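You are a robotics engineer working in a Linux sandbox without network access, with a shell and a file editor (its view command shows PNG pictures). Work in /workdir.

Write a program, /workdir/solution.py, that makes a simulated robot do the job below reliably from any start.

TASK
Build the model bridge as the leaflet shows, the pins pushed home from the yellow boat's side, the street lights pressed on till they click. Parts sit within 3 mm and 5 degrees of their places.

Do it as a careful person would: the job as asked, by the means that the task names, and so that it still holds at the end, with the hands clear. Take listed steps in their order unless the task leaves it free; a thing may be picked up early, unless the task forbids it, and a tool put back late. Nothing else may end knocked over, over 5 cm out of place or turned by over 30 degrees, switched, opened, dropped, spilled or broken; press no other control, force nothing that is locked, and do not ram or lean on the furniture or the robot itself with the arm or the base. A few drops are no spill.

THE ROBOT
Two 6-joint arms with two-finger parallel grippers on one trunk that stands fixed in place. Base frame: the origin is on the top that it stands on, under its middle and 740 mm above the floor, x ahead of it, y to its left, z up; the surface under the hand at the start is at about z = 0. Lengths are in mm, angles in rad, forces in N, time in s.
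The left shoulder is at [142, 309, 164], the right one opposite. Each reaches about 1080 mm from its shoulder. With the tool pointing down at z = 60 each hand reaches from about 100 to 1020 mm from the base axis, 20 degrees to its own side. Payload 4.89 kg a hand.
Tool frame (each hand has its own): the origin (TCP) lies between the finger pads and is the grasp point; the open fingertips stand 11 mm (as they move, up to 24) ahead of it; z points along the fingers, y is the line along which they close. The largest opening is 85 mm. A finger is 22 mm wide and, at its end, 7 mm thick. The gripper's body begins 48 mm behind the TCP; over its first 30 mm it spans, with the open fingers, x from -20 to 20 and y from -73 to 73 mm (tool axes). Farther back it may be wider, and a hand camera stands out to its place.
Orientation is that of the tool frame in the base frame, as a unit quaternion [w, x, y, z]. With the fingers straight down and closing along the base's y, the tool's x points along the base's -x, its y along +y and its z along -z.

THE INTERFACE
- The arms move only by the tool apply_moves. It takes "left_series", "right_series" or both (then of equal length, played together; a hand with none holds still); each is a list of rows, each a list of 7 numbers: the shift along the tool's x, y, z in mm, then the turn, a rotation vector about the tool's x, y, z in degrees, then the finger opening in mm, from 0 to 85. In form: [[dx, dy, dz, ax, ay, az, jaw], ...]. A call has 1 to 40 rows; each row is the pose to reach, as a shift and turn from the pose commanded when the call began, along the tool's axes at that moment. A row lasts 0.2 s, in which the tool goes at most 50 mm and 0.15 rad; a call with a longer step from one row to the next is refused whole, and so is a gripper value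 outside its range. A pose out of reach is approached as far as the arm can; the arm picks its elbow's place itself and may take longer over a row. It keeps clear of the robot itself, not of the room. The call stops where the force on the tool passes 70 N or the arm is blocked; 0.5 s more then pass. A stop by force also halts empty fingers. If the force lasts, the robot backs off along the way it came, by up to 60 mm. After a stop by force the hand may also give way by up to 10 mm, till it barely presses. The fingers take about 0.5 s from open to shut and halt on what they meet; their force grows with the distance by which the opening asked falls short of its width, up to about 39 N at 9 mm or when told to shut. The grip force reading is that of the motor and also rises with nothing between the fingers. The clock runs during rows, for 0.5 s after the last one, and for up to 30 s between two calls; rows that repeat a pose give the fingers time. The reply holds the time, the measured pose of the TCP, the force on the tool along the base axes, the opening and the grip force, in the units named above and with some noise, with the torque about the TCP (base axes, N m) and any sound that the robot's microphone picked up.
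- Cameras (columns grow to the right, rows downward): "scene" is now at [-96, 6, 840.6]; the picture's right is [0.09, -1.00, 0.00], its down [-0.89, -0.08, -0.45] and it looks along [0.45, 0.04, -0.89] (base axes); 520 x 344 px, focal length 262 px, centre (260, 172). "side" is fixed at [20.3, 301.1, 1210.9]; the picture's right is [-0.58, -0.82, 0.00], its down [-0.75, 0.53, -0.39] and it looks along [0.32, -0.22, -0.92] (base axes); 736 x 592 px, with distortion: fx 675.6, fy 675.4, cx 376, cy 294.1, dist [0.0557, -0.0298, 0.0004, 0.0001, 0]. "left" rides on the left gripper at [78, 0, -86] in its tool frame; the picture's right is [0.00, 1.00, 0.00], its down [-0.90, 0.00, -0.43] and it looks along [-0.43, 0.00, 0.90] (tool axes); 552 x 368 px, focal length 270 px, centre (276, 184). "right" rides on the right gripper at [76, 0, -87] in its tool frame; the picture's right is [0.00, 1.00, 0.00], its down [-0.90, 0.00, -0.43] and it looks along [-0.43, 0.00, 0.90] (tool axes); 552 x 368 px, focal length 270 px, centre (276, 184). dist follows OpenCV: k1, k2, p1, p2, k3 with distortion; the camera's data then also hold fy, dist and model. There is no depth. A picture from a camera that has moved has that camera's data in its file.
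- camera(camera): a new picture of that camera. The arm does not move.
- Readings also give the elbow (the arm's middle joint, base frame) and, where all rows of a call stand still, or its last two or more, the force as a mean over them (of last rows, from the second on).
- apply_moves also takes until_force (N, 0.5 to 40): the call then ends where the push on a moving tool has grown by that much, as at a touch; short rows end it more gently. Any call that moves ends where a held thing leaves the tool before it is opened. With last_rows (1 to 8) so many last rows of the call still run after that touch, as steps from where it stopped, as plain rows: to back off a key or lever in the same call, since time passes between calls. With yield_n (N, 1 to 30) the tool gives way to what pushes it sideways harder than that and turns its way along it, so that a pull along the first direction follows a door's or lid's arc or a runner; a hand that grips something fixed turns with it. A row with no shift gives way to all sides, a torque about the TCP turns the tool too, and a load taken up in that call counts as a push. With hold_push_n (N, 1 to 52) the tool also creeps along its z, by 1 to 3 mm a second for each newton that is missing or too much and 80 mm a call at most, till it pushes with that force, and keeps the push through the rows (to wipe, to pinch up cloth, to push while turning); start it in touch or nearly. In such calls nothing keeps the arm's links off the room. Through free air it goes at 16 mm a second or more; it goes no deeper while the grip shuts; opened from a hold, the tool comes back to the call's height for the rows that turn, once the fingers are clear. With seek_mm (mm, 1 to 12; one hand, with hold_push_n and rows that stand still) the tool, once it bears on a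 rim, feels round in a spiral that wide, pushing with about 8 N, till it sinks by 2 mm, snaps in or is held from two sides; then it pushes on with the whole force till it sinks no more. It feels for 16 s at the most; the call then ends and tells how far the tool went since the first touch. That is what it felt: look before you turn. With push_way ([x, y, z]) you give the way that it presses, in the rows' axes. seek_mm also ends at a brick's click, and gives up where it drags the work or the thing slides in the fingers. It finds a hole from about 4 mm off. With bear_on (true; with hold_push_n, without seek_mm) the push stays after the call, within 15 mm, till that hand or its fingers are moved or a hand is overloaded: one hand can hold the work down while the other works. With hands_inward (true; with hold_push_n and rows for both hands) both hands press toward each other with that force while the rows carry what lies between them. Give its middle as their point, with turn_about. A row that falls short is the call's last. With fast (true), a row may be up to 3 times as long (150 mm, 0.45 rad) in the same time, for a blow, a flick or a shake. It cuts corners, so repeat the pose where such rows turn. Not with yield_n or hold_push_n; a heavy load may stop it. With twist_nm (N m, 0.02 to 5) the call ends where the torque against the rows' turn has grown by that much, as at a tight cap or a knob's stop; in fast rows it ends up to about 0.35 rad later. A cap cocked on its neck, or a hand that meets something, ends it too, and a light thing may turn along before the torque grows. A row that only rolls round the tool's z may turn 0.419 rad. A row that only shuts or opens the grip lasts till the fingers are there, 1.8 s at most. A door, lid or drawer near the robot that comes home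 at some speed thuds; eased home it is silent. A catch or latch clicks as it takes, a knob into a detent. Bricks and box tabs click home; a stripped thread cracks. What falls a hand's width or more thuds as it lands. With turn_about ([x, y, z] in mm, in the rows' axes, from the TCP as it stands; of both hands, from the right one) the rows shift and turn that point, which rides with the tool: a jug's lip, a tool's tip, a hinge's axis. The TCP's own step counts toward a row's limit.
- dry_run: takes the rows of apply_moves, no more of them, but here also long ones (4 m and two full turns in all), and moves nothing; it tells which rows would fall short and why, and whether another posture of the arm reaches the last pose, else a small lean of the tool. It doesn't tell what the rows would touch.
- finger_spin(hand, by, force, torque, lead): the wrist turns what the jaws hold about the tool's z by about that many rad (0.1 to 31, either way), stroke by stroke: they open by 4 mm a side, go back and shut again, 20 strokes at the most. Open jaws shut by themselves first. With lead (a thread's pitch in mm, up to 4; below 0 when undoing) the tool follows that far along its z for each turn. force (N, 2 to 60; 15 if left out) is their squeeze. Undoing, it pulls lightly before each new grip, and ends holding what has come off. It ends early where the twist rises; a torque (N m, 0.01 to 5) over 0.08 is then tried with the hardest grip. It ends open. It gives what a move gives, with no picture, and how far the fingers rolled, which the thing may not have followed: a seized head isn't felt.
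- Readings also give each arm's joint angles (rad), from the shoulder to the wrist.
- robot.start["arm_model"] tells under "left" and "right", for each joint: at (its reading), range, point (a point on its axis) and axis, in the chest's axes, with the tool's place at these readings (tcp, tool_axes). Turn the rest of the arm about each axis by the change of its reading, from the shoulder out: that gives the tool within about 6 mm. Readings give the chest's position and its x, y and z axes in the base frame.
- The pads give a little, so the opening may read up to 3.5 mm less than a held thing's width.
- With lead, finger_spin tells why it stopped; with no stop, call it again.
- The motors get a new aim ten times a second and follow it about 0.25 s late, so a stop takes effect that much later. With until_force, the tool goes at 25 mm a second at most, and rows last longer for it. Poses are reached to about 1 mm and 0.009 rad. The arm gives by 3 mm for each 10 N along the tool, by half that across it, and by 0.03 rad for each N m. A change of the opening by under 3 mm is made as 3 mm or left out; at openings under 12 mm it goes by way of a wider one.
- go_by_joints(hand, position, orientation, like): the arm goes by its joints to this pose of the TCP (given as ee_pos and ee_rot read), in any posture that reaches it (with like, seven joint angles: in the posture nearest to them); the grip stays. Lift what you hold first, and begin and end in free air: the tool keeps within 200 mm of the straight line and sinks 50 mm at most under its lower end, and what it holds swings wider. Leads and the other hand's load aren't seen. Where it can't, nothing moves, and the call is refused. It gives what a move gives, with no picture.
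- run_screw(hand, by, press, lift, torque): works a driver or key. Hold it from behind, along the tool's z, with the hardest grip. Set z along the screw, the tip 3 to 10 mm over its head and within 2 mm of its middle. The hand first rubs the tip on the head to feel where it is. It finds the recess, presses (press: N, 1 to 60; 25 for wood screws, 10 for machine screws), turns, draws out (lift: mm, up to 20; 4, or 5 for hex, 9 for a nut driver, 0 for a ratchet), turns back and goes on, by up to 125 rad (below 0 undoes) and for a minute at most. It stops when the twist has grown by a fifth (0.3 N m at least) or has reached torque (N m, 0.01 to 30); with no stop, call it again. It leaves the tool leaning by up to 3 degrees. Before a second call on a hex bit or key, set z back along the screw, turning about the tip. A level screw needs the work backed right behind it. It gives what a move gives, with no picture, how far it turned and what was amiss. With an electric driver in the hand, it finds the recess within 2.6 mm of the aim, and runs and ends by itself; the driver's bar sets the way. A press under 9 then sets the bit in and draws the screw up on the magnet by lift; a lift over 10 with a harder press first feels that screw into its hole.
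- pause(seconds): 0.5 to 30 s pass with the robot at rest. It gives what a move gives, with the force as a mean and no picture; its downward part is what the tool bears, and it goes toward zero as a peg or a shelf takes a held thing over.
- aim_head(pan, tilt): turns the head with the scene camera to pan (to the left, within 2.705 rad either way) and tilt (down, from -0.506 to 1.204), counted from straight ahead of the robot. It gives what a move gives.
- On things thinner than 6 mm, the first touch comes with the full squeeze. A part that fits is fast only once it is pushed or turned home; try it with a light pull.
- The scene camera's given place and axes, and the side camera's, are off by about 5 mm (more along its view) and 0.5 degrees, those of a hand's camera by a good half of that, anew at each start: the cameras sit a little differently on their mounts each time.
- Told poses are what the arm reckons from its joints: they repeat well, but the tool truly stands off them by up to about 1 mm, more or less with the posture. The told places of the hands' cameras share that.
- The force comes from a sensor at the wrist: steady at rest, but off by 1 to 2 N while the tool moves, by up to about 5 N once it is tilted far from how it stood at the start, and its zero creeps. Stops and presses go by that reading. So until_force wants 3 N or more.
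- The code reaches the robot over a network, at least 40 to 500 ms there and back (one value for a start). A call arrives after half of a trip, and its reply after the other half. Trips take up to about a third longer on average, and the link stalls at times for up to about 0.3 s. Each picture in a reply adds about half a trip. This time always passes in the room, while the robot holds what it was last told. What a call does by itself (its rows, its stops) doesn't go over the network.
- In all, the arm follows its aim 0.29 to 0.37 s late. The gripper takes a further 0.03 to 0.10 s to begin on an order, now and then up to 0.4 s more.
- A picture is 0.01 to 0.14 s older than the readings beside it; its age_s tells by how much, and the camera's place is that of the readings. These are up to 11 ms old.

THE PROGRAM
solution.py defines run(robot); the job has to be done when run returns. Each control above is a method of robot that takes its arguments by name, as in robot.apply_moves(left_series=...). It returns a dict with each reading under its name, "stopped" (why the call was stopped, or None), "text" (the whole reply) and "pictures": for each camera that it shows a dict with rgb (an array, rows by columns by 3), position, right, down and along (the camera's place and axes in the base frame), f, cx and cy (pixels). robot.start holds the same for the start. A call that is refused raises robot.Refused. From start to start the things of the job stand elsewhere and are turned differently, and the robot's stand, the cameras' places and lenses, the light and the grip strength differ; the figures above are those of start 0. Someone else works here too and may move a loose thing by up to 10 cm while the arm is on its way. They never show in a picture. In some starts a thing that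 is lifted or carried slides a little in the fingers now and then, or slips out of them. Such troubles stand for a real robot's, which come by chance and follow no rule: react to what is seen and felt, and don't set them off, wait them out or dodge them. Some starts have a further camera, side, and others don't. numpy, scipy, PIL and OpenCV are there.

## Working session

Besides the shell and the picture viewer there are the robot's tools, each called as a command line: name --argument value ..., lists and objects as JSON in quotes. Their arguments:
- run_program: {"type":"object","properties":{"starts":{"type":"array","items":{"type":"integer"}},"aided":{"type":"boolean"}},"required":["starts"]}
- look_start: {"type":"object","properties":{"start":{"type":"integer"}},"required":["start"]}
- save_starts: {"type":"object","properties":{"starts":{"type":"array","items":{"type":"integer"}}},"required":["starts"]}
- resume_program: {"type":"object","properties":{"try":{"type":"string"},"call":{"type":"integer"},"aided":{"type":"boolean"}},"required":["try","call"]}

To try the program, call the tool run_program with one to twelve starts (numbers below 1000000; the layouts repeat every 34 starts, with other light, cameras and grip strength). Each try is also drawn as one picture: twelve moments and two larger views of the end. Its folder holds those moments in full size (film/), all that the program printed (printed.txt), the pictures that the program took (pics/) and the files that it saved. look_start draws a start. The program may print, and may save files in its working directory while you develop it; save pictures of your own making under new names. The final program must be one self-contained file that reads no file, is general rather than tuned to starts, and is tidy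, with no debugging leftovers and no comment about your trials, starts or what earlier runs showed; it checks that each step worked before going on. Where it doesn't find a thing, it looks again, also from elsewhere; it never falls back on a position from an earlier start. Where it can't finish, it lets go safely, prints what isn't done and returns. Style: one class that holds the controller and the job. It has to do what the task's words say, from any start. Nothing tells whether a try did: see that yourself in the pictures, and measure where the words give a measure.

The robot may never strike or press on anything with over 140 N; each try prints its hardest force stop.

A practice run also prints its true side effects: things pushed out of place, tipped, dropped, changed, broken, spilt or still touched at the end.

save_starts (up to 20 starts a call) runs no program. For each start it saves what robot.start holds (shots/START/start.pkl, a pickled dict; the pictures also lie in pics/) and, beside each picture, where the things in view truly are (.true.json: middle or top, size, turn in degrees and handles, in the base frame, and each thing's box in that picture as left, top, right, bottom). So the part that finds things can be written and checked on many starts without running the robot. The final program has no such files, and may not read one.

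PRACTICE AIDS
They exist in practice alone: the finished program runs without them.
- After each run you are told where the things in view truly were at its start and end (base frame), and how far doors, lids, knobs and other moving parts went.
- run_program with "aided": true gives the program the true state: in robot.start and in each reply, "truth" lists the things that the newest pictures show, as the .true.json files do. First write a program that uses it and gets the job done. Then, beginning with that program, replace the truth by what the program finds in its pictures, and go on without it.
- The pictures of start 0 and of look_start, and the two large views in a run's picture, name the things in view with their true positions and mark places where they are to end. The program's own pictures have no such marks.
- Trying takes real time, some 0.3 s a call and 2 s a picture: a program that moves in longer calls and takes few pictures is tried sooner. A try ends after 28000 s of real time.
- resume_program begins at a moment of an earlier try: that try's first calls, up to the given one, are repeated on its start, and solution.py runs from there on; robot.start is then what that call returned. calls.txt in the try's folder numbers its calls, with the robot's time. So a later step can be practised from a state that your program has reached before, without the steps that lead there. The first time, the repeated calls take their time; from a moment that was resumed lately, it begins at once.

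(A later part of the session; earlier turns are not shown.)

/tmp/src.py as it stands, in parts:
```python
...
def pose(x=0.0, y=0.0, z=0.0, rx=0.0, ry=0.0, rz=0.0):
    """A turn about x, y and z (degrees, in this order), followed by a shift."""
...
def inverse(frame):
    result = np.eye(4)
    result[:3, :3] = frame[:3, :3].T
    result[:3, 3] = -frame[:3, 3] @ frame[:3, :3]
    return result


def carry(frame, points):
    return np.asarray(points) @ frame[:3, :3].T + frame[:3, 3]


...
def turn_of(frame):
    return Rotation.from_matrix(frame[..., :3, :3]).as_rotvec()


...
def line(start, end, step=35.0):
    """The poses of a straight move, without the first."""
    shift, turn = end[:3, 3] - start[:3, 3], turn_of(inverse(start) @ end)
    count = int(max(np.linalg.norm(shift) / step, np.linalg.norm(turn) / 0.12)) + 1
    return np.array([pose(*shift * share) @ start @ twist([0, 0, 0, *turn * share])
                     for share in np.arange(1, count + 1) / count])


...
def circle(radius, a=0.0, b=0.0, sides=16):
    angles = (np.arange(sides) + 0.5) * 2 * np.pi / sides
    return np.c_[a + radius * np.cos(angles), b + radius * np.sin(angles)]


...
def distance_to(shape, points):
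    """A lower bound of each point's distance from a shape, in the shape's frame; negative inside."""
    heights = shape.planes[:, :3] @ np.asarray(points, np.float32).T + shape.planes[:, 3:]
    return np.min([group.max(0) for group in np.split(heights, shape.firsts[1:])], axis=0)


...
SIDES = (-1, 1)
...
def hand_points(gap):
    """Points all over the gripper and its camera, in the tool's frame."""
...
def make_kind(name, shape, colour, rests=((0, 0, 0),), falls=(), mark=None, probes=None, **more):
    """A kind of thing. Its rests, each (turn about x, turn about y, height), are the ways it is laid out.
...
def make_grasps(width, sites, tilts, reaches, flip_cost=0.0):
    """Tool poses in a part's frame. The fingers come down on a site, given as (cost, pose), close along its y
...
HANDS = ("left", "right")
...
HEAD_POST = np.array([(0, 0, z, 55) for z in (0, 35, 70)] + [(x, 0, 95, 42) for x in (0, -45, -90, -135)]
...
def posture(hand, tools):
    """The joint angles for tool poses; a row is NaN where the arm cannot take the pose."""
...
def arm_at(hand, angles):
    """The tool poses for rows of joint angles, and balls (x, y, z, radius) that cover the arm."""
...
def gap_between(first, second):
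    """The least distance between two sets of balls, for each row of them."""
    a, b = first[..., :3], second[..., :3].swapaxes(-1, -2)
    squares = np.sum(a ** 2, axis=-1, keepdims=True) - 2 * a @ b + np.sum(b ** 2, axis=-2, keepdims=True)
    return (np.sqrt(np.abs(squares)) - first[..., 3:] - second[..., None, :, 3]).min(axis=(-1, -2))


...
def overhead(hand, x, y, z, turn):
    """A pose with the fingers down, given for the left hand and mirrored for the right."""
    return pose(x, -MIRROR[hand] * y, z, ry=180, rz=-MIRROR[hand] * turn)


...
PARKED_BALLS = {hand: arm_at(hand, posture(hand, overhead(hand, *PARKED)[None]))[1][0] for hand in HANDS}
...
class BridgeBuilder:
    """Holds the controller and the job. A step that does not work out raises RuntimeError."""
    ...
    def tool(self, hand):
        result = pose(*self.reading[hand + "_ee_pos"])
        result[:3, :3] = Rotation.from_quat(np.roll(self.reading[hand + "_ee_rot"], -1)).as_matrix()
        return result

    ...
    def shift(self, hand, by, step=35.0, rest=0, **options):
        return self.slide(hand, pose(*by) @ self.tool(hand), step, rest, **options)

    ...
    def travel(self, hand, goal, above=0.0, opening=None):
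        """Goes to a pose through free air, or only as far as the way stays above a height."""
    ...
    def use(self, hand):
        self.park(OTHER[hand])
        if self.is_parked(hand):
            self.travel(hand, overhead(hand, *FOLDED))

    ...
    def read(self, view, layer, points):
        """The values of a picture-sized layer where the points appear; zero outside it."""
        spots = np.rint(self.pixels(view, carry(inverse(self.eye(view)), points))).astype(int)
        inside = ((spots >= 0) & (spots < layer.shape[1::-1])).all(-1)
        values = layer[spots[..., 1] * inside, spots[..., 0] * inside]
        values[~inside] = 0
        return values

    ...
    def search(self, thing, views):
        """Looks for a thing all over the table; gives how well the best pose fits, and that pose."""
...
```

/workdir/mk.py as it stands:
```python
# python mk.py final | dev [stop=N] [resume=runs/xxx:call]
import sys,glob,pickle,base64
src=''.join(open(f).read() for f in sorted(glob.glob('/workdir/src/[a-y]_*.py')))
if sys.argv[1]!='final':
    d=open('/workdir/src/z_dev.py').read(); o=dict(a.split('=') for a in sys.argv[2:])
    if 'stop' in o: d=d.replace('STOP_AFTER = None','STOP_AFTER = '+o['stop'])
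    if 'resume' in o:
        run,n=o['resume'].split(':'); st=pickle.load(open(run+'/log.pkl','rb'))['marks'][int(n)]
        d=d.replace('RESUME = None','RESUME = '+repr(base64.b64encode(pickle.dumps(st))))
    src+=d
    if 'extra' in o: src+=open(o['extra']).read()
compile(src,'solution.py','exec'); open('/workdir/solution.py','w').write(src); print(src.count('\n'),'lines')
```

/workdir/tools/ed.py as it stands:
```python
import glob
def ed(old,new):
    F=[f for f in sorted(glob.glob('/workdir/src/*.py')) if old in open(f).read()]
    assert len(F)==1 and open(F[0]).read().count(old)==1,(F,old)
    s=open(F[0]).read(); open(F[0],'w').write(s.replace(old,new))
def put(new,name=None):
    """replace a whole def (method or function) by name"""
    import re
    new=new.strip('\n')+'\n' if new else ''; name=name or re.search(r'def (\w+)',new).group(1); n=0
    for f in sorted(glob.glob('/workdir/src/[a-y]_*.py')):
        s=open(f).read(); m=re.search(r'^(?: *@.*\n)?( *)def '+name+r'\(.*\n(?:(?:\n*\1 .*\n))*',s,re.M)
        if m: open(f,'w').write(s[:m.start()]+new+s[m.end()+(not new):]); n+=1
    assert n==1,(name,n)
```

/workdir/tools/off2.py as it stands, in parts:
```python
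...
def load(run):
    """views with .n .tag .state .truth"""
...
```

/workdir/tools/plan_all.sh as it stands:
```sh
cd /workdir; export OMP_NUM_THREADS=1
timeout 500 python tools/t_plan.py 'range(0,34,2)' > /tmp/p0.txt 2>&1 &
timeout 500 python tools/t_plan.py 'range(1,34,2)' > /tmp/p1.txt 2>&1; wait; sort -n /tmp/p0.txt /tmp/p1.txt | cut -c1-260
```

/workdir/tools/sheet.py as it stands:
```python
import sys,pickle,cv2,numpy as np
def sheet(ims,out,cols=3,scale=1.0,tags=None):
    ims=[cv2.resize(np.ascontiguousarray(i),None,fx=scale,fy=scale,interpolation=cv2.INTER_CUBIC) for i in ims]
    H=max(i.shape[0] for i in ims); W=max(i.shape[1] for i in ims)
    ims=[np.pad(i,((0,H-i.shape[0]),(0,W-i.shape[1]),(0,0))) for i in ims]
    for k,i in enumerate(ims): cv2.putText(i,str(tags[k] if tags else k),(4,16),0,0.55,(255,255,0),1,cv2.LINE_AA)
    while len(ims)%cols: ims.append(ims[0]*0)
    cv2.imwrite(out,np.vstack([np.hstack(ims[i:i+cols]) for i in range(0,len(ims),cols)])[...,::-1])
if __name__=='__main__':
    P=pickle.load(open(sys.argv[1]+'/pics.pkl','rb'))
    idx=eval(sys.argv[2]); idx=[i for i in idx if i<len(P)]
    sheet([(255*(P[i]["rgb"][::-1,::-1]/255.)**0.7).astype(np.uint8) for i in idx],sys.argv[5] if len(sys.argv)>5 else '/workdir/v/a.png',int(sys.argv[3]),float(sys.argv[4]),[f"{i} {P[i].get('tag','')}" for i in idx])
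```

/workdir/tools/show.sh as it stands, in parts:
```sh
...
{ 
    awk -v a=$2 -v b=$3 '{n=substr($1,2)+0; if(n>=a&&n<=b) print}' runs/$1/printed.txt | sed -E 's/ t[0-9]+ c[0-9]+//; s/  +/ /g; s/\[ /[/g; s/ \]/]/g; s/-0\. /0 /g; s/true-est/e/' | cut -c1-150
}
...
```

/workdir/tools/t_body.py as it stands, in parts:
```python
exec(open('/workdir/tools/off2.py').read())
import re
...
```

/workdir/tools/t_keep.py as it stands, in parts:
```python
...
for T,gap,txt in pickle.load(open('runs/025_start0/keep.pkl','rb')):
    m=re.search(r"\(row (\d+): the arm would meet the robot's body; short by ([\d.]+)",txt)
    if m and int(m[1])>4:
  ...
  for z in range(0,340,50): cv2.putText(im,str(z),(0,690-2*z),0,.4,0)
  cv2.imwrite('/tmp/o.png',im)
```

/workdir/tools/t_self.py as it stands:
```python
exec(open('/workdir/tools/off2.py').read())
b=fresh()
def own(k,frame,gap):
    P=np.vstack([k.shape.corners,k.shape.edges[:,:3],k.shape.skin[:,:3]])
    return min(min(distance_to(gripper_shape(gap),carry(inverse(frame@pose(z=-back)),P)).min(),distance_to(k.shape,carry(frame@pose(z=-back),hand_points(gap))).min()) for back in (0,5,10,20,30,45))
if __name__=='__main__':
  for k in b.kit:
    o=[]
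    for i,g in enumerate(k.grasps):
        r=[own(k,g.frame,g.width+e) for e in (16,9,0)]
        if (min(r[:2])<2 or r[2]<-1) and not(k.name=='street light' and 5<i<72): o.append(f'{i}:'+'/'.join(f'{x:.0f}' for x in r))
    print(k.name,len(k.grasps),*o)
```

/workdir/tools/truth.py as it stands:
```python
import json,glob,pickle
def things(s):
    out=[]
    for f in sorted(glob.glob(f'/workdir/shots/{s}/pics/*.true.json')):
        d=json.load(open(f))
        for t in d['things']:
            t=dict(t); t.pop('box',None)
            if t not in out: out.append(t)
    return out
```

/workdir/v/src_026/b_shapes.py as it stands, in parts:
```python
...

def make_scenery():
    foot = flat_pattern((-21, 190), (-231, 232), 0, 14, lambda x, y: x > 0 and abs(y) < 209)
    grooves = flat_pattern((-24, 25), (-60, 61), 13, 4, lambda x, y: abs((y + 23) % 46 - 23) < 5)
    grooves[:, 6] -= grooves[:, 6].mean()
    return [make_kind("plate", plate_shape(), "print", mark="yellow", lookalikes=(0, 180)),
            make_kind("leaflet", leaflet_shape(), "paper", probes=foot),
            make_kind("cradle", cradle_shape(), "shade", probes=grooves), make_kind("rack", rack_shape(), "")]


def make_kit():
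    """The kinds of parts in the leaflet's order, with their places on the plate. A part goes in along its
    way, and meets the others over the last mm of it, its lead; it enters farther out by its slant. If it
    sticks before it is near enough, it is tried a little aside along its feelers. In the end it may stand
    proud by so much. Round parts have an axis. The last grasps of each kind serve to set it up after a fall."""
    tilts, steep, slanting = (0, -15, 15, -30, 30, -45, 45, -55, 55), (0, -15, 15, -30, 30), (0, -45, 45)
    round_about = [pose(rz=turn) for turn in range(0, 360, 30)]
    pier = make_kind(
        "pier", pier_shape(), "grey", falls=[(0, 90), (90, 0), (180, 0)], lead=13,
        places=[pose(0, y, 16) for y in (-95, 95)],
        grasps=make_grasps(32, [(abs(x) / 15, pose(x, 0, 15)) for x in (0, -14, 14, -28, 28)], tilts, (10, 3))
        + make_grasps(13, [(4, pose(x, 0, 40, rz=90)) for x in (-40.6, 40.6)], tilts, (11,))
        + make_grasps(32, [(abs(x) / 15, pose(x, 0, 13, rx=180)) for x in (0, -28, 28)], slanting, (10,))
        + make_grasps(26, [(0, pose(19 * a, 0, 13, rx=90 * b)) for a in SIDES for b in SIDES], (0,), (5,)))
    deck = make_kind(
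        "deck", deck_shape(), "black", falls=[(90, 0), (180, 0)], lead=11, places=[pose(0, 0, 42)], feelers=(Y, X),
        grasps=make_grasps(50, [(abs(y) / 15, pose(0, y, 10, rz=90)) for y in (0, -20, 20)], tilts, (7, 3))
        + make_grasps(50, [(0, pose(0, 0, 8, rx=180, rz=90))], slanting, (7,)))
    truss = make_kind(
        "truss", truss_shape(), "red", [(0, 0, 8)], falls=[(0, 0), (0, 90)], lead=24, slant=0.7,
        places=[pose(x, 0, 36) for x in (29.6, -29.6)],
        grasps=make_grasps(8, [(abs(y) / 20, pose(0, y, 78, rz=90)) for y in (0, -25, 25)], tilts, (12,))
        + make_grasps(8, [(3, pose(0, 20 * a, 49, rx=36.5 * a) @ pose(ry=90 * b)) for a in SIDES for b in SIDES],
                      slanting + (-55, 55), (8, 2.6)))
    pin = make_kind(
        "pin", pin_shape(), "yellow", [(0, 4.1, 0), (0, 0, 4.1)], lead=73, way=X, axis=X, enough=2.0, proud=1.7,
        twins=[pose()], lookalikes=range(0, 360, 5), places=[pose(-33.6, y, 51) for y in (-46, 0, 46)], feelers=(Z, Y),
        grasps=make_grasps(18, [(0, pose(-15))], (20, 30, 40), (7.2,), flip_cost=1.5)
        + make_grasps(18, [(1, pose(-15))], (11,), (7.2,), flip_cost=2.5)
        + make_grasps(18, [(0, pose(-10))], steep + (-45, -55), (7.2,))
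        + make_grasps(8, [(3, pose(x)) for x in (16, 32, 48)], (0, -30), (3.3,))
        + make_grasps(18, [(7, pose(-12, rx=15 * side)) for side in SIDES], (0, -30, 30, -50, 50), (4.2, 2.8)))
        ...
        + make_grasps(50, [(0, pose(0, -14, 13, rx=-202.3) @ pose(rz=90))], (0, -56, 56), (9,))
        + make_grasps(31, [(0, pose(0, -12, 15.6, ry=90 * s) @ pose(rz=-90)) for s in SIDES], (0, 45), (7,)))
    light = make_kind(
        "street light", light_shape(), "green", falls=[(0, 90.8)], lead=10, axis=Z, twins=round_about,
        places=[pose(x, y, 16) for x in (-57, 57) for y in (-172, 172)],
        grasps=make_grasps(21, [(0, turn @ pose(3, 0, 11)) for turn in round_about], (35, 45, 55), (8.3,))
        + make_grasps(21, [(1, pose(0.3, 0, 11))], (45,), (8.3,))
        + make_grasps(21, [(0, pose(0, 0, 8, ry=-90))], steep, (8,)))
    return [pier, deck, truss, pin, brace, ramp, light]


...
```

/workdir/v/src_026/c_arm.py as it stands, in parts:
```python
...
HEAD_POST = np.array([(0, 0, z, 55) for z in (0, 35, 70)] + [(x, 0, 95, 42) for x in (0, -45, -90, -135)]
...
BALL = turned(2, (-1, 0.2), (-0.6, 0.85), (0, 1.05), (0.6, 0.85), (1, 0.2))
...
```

```bash
cd /workdir; cat > /tmp/e.py <<'E'
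import sys; sys.path.insert(0,'tools')
from ed import *
ed('''        + make_grasps(8, [(3, pose(0, 20 * a, 49, rx=36.5 * a) @ pose(ry=90 * b)) for a in SIDES for b in SIDES],
                      slanting + (-55, 55), (8, 2.6)))''','''        + [grasp for tilt, x in ((0, 0), (-45, -13), (45, 13), (-55, -19), (55, 19))
           for grasp in make_grasps(8, [(3, strut @ pose(x)) for strut in struts], (tilt,), (2.6,))])''')
ed('''    pier = make_kind(
''','''    struts = [pose(0, 20 * a, 49, rx=36.5 * a) @ pose(ry=90 * b) for a in SIDES for b in SIDES]
    pier = make_kind(
''')
ed('''    return [pier, deck, truss, pin, brace, ramp, light]
''','''    kit = [pier, deck, truss, pin, brace, ramp, light]
    for kind in kit:
        kind.grasps = [grasp for grasp in kind.grasps if clears_part(kind.shape, grasp)]
    return kit
''')
ed('''def make_scenery():''','''def clears_part(shape, grasp):
    """Whether the hand, shut or open, touches the part only with its pads."""
    return all(distance_to(shape, carry(grasp.frame, hand_points(grasp.width + wider))).min() > least
               for wider, least in ((0, -1), (9, 1), (16, 1)))


def make_scenery():''')
E
python /tmp/e.py;  OMP_NUM_THREADS=1 python tools/t_self.py; cat > tools/x_keep2.py <<'E'

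def run(robot):
    b = BridgeBuilder(robot); R = np.random.default_rng(1); out = []
    for hand in HANDS: b.shift(hand, max(0, 360 - b.tool(hand)[2, 3]) * Z)
    b.use('left'); b.travel('left', overhead('left', 400, 100, 300, 0))
    while len(out) < 500:
        y = R.uniform(-220, 200); z = R.uniform(50, 480); tilt = R.choice([0, R.uniform(0, 58), R.uniform(30, 58)])
        O = pose(rz=R.uniform(-120, 120)) @ pose(ry=180 - tilt) @ pose(rz=R.uniform(0, 360))
        T = np.array([pose(x, y, z) @ O for x in [400, 340, *range(280, -130, -12)]])
        ok = np.cumprod(~np.isnan(posture('left', T)[:, 0])) > 0; T = T[ok]
        if len(T) < 12: continue
        steps = inverse(b.aim['left']) @ T
        rows = np.c_[steps[:, :3, 3], np.degrees(turn_of(steps)), np.full(len(T), 85)]
        try: r = robot.dry_run(left_series=rows.tolist())
        except robot.Refused as e: print(e); break
        out.append((T, 85, r['text']))
    pickle.dump(out, open('keep.pkl', 'wb')); print(' ' * 2500)
E
python mk.py dev extra=tools/x_keep2.py
```

```text
pier 226 20:4/2/-1 21:5/2/-1 24:5/2/-1 25:4/2/-1 28:5/2/-1 29:5/2/-1 32:5/2/-1 33:5/2/-1 62:4/2/-1 63:5/2/-1 98:5/2/-1 99:4/2/-1
deck 112 66:2/2/0 104:2/2/0
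truss 94 54:2/3/-0 55:2/3/-0 56:2/3/-0 57:2/3/-0 58:2/3/-0 59:2/3/-0 60:2/3/-0 61:2/3/-0
pin 74
brace 234
ramp 79 30:5/2/-2 33:5/2/-2 34:5/2/-2 65:2/1/-1 66:2/1/-1
street light 84
1889 lines
```

run_program --starts '[0]' --aided true

```text
start 0: the program ran to its end; ended at 126 s after 506 calls; force stops 0; side effects: none; picture: runs/028_start0/film.png
truly, at the start (base frame, mm): grey pier middle [172.0, 295.0, 24.0], turned -173.0 degrees; grey pier middle [357.0, 526.0, 24.0], turned -116.0 degrees; black road deck middle [453.0, 53.0, 9.0], turned -94.0 degrees; red truss middle [495.0, 338.0, 52.0], turned -92.0 degrees; red truss middle [447.0, 340.0, 52.0], turned -92.0 degrees; yellow-headed pin middle [157.0, -111.0, 7.0], turned 54.0 degrees; yellow-headed pin middle [404.0, -292.0, 7.0], turned -163.0 degrees; yellow-headed pin middle [329.0, -449.0, 7.0], turned -136.0 degrees; white cross brace middle [135.0, -220.0, 9.0], turned -120.0 degrees; white cross brace middle [496.0, -334.0, 9.0], turned 12.0 degrees; white cross brace middle [619.0, -453.0, 9.0], turned 155.0 degrees; black ramp middle [450.0, -166.0, 22.0], turned -105.0 degrees; black ramp middle [625.0, -274.0, 22.0], turned -10.0 degrees; green street light middle [357.0, 345.0, 44.0], turned 75.0 degrees; green street light middle [294.0, 319.0, 44.0], turned 50.0 degrees; green street light middle [448.0, -461.0, 44.0], turned 72.0 degrees
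truly, at the end (base frame, mm): grey pier middle [172.0, 295.0, 24.0], turned -173.0 degrees; grey pier middle [357.0, 526.0, 24.0], turned -116.0 degrees; black road deck middle [453.0, 53.0, 9.0], turned -94.0 degrees; red truss middle [495.0, 338.0, 52.0], turned -92.0 degrees; red truss middle [447.0, 340.0, 52.0], turned -92.0 degrees; yellow-headed pin middle [157.0, -111.0, 7.0], turned 54.0 degrees; yellow-headed pin middle [404.0, -292.0, 7.0], turned -163.0 degrees; yellow-headed pin middle [329.0, -449.0, 7.0], turned -136.0 degrees; white cross brace middle [135.0, -220.0, 9.0], turned -120.0 degrees; white cross brace middle [496.0, -334.0, 9.0], turned 12.0 degrees; white cross brace middle [619.0, -453.0, 9.0], turned 155.0 degrees; black ramp middle [450.0, -166.0, 22.0], turned -105.0 degrees; black ramp middle [625.0, -274.0, 22.0], turned -10.0 degrees; green street light middle [357.0, 345.0, 44.0], turned 75.0 degrees; green street light middle [294.0, 319.0, 44.0], turned 50.0 degrees; green street light middle [448.0, -461.0, 44.0], turned 72.0 degrees
```

```bash
cd /workdir; cat > tools/t_keep2.py <<'E'
exec(open('/workdir/tools/off2.py').read())
import re
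D=[]
for T,gap,txt in pickle.load(open('runs/028_start0/keep.pkl','rb')):
    m=re.search(r"\(row (\d+): the arm would meet the robot's body; short by ([\d.]+)",txt)
    if m and int(m[1])>3 and float(m[2])<18:
        i=int(m[1])-1; T=pose(float(m[2]))@T[i]; a=posture('left',T[None])
        if not np.isnan(a).any(): D.append((T,a[0],np.vstack([np.c_[carry(T,hand_points(85)[::2]),np.zeros(len(hand_points(85)[::2]))],arm_at('left',a)[1][0]])))
if __name__=='__main__':
  print(len(D)); A=np.vstack([d[2] for d in D]); ims=[]
  for y in (-60,0,60):
    im=np.full((760,400),255,np.uint8)
    for x,yy,z,r in A[abs(A[:,1]-y)<A[:,3]+25]:
        cv2.circle(im,(int(x+200),int(750-z)),int(np.sqrt((r+25)**2-(yy-y)**2)),170,-1)
    for x,yy,z,r in HEAD_POST: cv2.circle(im,(int(x+200),int(750-z)),int(r),0,1)
    cv2.line(im,(200,0),(200,760),0); [cv2.putText(im,str(z),(350,750-z),0,.4,0) for z in range(0,750,100)]; ims.append(im)
  cv2.imwrite('/tmp/o.png',cv2.resize(np.hstack(ims),None,fx=.75,fy=.75,interpolation=cv2.INTER_AREA))
  g=np.array([gap_between(d[2],HEAD_POST) for d in D]); print(np.percentile(g,[0,10,25,50,75,90,100]))
E
python tools/t_keep2.py
```

```text
296
[-36.65 -17.54  -6.65   9.45  31.2   49.83 157.18]
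```

View /tmp/o.png

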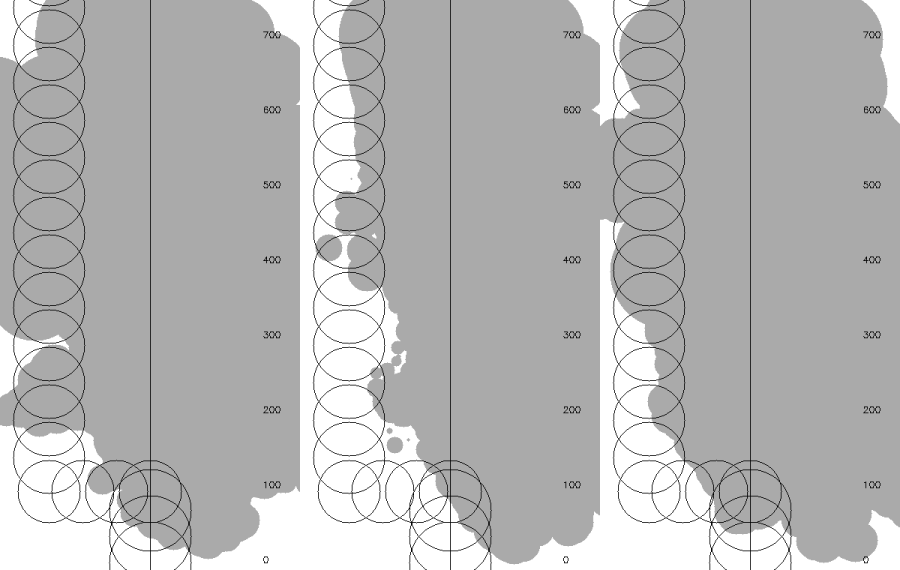

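```bash
cd /workdir; cat > /tmp/a.py <<'E'
__name__='x'
exec(open('tools/t_keep2.py').read())
G=np.array([(x,y,z) for x in range(-200,60,10) for y in (-60,-30,0,30,60) for z in range(-40,840,15)],float)
M=np.array([(np.linalg.norm(G[:,None]-d[2][:,:3],axis=2)-d[2][:,3]).min(1) for d in D])
n=len(hand_points(85)[::2])
own=np.array([min(gap_between(d[2][:n],d[2][n:n+27]),gap_between(d[2][n+27:],d[2][n:n+18]),gap_between(d[2],PARKED_BALLS['right'])) for d in D])
g=np.array([gap_between(d[2],HEAD_POST) for d in D])
todo=(g>25)&(own>28); print(todo.sum())
rad=np.percentile(M,3,axis=0)
for _ in range(5):
    c=((M-rad<22)&todo[:,None]).sum(0); j=c.argmax(); print(G[j],rad[j].round(),c[j]); todo&=~(M[:,j]-rad[j]<22)
for i in np.flatnonzero((g>35)&(own>28))[:40]:
    d=D[i]; P=d[2]; k=(np.hypot(P[:,0]+40,P[:,1])-P[:,3]).argmin(); print(d[0][:3,3].round(),np.degrees(d[1]).round(),g[i].round(),own[i].round(),P[k].round())
E
OMP_NUM_THREADS=1 python /tmp/a.py | sed 's/\.//g; s/  */ /g'
```

```text
90
[-70 0 290] 360 61
[-90 0 395] 330 23
[-60 -30 200] 380 5
[-200 -60 -40] 2220 0
[-200 -60 -40] 2220 0
[ 28 -48 286] [ 77 -5 104 99 90 -32] 490 960 [-36 -14 355 0]
[ 65 -32 208] [ 81 -11 137 158 107 -89] 500 790 [-31 -1 298 0]
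[ 35 71 274] [ 72 -12 108 79 91 106] 360 1080 [-43 -1 385 0]
[ 180 -201 125] [ 81 28 107 154 132 78] 540 600 [ -4 -54 257 40]
[ 90 41 158] [ 79 -6 126 116 113 77] 380 810 [ -7 5 398 40]
[ 46 -89 279] [ 80 -8 137 184 98 164] 480 990 [ 4 27 367 40]
[ 138 -209 122] [ 77 22 114 164 107 -64] 720 610 [ 23 -15 270 40]
[171 125 179] [ 13 -69 158 115 58 -112] 1510 350 [116 134 264 0]
[ 64 32 278] [ 77 -1 99 75 102 76] 350 950 [-43 3 385 0]
[ 17 33 325] [76 16 78 39 90 20] 510 1100 [-33 5 322 0]
[ 37 -52 244] [ 74 -16 133 149 85 2] 500 1140 [-31 -10 323 0]
[ 204 -216 191] [ 79 24 110 173 128 89] 690 630 [ 15 -37 264 40]
[ 32 1 293] [ 75 -12 109 96 90 7] 500 1080 [-34 -13 373 0]
[ 25 15 187] [ 76 -10 123 113 90 143] 440 1080 [-22 14 219 0]
[ 1 -170 65] [ 83 24 105 129 90 -9] 410 1090 [-14 -51 307 40]
[ 13 -93 248] [ 65 -11 136 162 59 152] 510 1440 [-33 -9 304 0]
[ 1 7 230] [ 78 11 93 66 88 108] 480 1110 [-30 5 330 0]
[ 50 -16 243] [ 73 -9 113 105 90 144] 650 1080 [-23 -3 279 0]
[ 32 -121 258] [ 76 -6 125 154 83 15] 540 1170 [-33 -1 278 0]
[ 14 50 217] [ 75 1 105 76 89 -89] 480 1100 [-31 -1 312 0]
[118 32 244] [ 83 13 97 63 128 77] 350 650 [-35 -4 270 0]
[ 22 -3 313] [ 59 -34 135 131 61 -51] 550 1430 [-28 5 308 0]
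[145 62 140] [ 78 1 126 113 127 -96] 500 640 [ 2 -19 344 40]
[133 -62 168] [ 79 3 133 166 118 139] 420 690 [ -9 25 370 40]
[219 -5 149] [ 77 12 128 144 145 141] 600 280 [ 16 2 285 40]
[136 134 192] [ 79 -3 121 83 129 74] 470 630 [ -2 -13 359 40]
[ 8 74 219] [ 78 -26 131 114 92 154] 460 1060 [-40 4 348 0]
[-23 184 83] [ 80 -6 135 97 92 -9] 470 1060 [-10 47 306 40]
[ 35 -30 216] [ 77 7 99 84 92 164] 620 1070 [ 23 -10 485 40]
[ 52 -109 204] [ 80 3 137 188 98 144] 480 980 [ 1 24 328 40]
[ 175 -161 62] [ 77 27 113 153 118 86] 700 750 [ 26 -25 242 40]
[ 53 -72 150] [ 73 2 119 125 86 53] 350 1130 [-34 -10 269 0]
[ -38 -216 238] [ 81 10 107 142 76 -84] 360 1250 [-12 0 398 40]
[ 28 -105 226] [ 77 -1 112 123 87 28] 380 1150 [-34 -5 300 0]
[ 91 -26 205] [ 72 -11 126 131 97 63] 520 1000 [-36 -4 300 0]
[ 52 -35 189] [ 85 20 90 72 111 -54] 490 520 [-12 -8 234 0]
[102 50 155] [ 80 -0 121 104 118 145] 430 690 [ -6 9 372 40]
[ 208 -184 244] [ 81 19 105 150 140 149] 500 330 [ -3 -40 332 40]
[ 66 143 178] [ 80 -8 123 85 112 83] 380 830 [ -9 8 390 40]
[ 35 -28 296] [ 76 -8 105 97 90 155] 510 1090 [-34 -3 365 0]
```

```bash
cd /workdir; cat > /tmp/e.py <<'E'
import sys; sys.path.insert(0,'tools')
from ed import *
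ed('''                     + [(-135, 0, z, 48) for z in range(140, 840, 50)], float)''','''                     + [(-70, 0, z, 34) for z in range(200, 400, 35)]
                     + [(-135, 0, z, 42) for z in range(140, 840, 50)], float)''')
E
python /tmp/e.py; sed -i 's/^for _ in range(5):/for _ in range(0):/' /tmp/a.py;  OMP_NUM_THREADS=1 python /tmp/a.py | sed 's/\.//g; s/  */ /g'; bash tools/plan_all.sh | awk 'NF>3' | cut -c1-200; python mk.py dev resume=runs/027_start104:214 stop=4
```

```text
4
[171 125 179] [ 13 -69 158 115 58 -112] 1510 350 [116 134 264 0]
1 16 28s pin r [346 -401] l4 r13.6 DETOUR[591 -257]up1 | brace r [448 -157] l15 r1.7 
5 16 17s pin r [281 -532] l4 r13.6 DETOUR[311 -536]up1
8 16 16s ramp r [618 -154] l45 r7.1 DETOUR[588 -195]up1
13 16 15s pin r [182 -514] l34 r13.7 DETOUR[261 -606]up1
15 16 18s pin r [163 -327] l48 r6.9 DETOUR[525 -413]up1
17 16 44s pin r [222 -569] l26 r10.3 DETOUR[610 -538]up1 | pin l [234 -356] l15 r2.0 DETOUR[429  -3]up1
22 16 20s pin r [ 65 -274] l34 r7.9 DETOUR[490 -309]up1
28 16 18s pin l [178 -260] l4 r7.9 DETOUR[459 117]up1
1873 lines
```

resume_program --try "027_start104" --call 214 --aided true

```text
start 104: the program ran to its end; ended at 847 s after 122 calls; force stops 0; side effects: none; picture: runs/029_start104/film.png
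truly, at the start (base frame, mm): grey pier middle [83.0, 114.0, 24.0], turned -94.0 degrees; grey pier middle [590.0, 284.0, 24.0], turned -7.0 degrees; black road deck middle [444.0, -13.0, 9.0], turned -95.0 degrees; red truss middle [479.0, 319.0, 52.0], turned -101.0 degrees; red truss middle [431.0, 328.0, 52.0], turned -101.0 degrees; yellow-headed pin middle [520.0, -479.0, 7.0], turned -134.0 degrees; yellow-headed pin middle [185.0, -448.0, 7.0], turned 47.0 degrees; yellow-headed pin middle [108.0, -215.0, 7.0], turned -46.0 degrees; white cross brace middle [597.0, -377.0, 9.0], turned 89.0 degrees; white cross brace middle [439.0, -349.0, 9.0], turned -127.0 degrees; white cross brace middle [251.0, -551.0, 9.0], turned -72.0 degrees; black ramp middle [461.0, -219.0, 22.0], turned 61.0 degrees; black ramp middle [581.0, -298.0, 22.0], turned 170.0 degrees; green street light middle [288.0, 245.0, 44.0], turned 89.0 degrees; green street light middle [240.0, 292.0, 44.0], turned 87.0 degrees; green street light middle [415.0, -430.0, 44.0], turned 96.0 degrees
truly, at the end (base frame, mm): grey pier middle [315.0, 60.0, 40.0], turned -90.0 degrees; grey pier middle [316.0, -130.0, 40.0], turned -90.0 degrees; black road deck middle [316.0, -34.0, 51.0], turned -90.0 degrees; red truss middle [287.0, -34.0, 80.0], turned 90.0 degrees; red truss middle [345.0, -35.0, 80.0], turned -90.0 degrees; yellow-headed pin middle [309.0, -80.0, 51.0], turned -90.0 degrees; yellow-headed pin middle [185.0, -448.0, 7.0], turned 47.0 degrees; yellow-headed pin middle [309.0, -34.0, 51.0], turned -90.0 degrees; white cross brace middle [597.0, -377.0, 9.0], turned 89.0 degrees; white cross brace middle [439.0, -349.0, 9.0], turned -127.0 degrees; white cross brace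 middle [251.0, -551.0, 9.0], turned -72.0 degrees; black ramp middle [461.0, -219.0, 22.0], turned 61.0 degrees; black ramp middle [581.0, -298.0, 22.0], turned 170.0 degrees; green street light middle [288.0, 245.0, 44.0], turned 89.0 degrees; green street light middle [240.0, 292.0, 44.0], turned 87.0 degrees; green street light middle [415.0, -430.0, 44.0], turned 96.0 degrees
```

```bash
cd /workdir; cut -c1-200 runs/029_start104/printed.txt | sed -E 's/ t[0-9]+ c[0-9]+//; s/  +/ /g' | grep -E '^\[|Setb|!' | head -40
```

```text
[0] JOB truss left from [534.2 61.9 4. ][ -0. -90. 0.] to place[29.6 0. 36. ][0. 0. 0.] grasp [22.4 14.4 56.6][-133.7 34.6 30.7] room 2.0
[17] picked True moved [ 0. 3.2 -0. ][2.1 0. 0. ] true-est [-1.3 -0.4 -0. ] yaw 28.8 tilt 90 gap 7.7
[21] grip [-2.1 -1.4 0.8][-1.6 0. -0.5] true-est [ 2.7 -1.5 -0.1] yaw 0.4 tilt 2 fits 0.62
[21] bridge [-1.6 1.8 0. ][ 0. 0. -0.1]
[21] offset [-0.6 -1.2 37.1]
[25] feel short -0.2 F [0.5 0.1 0.8]
[26] grip [ 0.3 -0.2 0.2][-0.1 0.2 -0.1] true-est [ 2.9 -1.2 -0.4] yaw -0.1 tilt 0 fits 0.59
[26] offset [-0.4 0.3 0.4]
[29] bridge [-0.3 -1.9 0. ][ 0. 0. -0.]
[29] sits True truss [-1.3 2.4 -0. ][ 0.2 0.2 -0.2] 0.73 true-est [1.8 1. 0. ] yaw 0.1 tilt 0
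[30] JOB truss left from [478.7 318.6 8. ][ 0. 0. -11.] to place[-29.6 0. 36. ][ 0. 0. 180.] grasp [-0. -0. 90.4][180. 0. -90.] room 21.0
[43] picked True moved [-0.2 -0.6 0. ][ 0. 0. -0.1] true-est [-0.4 0.9 0. ] yaw 0.1 tilt 0 gap 8.0
[47] grip [0. 0.4 0. ][-0.1 -0. 0.1] true-est [ 0.5 -1. -0.3] yaw 0.2 tilt 0 fits 0.77
[47] bridge [ 2.3 -0. 0. ][0. 0. 0.1]
[47] offset [-2.9 -0. 36.3]
[51] feel short 0.2 F [ 0.4 -0.1 -0.3]
[52] grip [-0.1 0. 0. ][-0. 0. 0.1] true-est [-0.4 -0.5 -0.1] yaw -0.1 tilt 0 fits 0.79
[52] offset [0.7 0.4 0.1]
[55] sits True truss [-0.5 -0.4 0. ][-0.1 -0. 0. ] 0.91 true-est [ 0.2 -0.2 0. ] yaw -0.0 tilt 0
[56] JOB pin right from [ 499.5 -460.1 8.9][ 0. 4.1 -43.2] to place[-33.6 -46. 51. ][0. 0. 0.] grasp [-22.1 0. 19.4][180. 20. 180.] room 3.0
[74] picked True moved [0.1 0.3 0. ][ 0.1 0. -0.7] true-est [ 1.2 -0.7 -0. ] yaw -0.0 tilt 4 gap 17.9
[78] grip [ 0.5 -0.3 0.1][-0. -0.1 -0.2] true-est [ 0.4 -0.4 0.6] yaw -1.6 tilt 2 fits 0.49
[78] offset [-82.5 0.7 -0.6]
[81] feel short -1.8 F [-0.3 3. -2.1]
[82] grip [ 0. -0.1 0. ][ 0. -0.1 -0.1] true-est [0.3 0.4 0.6] yaw -0.0 tilt 3 fits 0.65
[82] offset [-56.4 -0.5 -0.6]
[86] feel short -1.1 F [-1.4 2. -2.1]
[87] offset [ 1.1 0.3 -0.1]
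[88] home went 0.1 F 3.5
[91] sits True pin [1. 0.6 0. ][0. 0.1 0. ] 0.87 true-est [1.5 1.1 0. ] yaw -0.0 tilt 0
[92] JOB pin left from [ 87.9 -232.3 8.9][-0. 4.1 43.7] to place[-33.6 0. 51. ][0. 0. 0.] grasp [-22.1 0. 19.4][180. -20. 0.] room 3.0
[106] picked True moved [ 0.6 -0.9 0. ][-0. 0. 0.1] true-est [-0.1 -0.7 -0. ] yaw 0.2 tilt 4 gap 17.9
[109] grip [ 0.2 -0.1 0.2][ 0. -0.5 -0.2] true-est [-1. 0.3 -0.8] yaw 0.0 tilt 2 fits 0.68
[109] offset [-84.6 -0.1 0.7]
[112] feel short -0.6 F [-0.7 0.1 -1.2]
[113] grip [-0.1 -0. 0. ][ 0. -0. -0.1] true-est [-0.9 0.3 -0.1] yaw 0.2 tilt 2 fits 0.65
[113] offset [-56.7 -0.3 0. ]
[117] feel short -1.0 F [-0.9 -0.3 -0.9]
[118] offset [1.6 0.4 0. ]
[119] home went 0.1 F 3.1
```

```bash
cd /workdir; cp -r src v/src_029; python mk.py dev
```

```text
1873 lines
```

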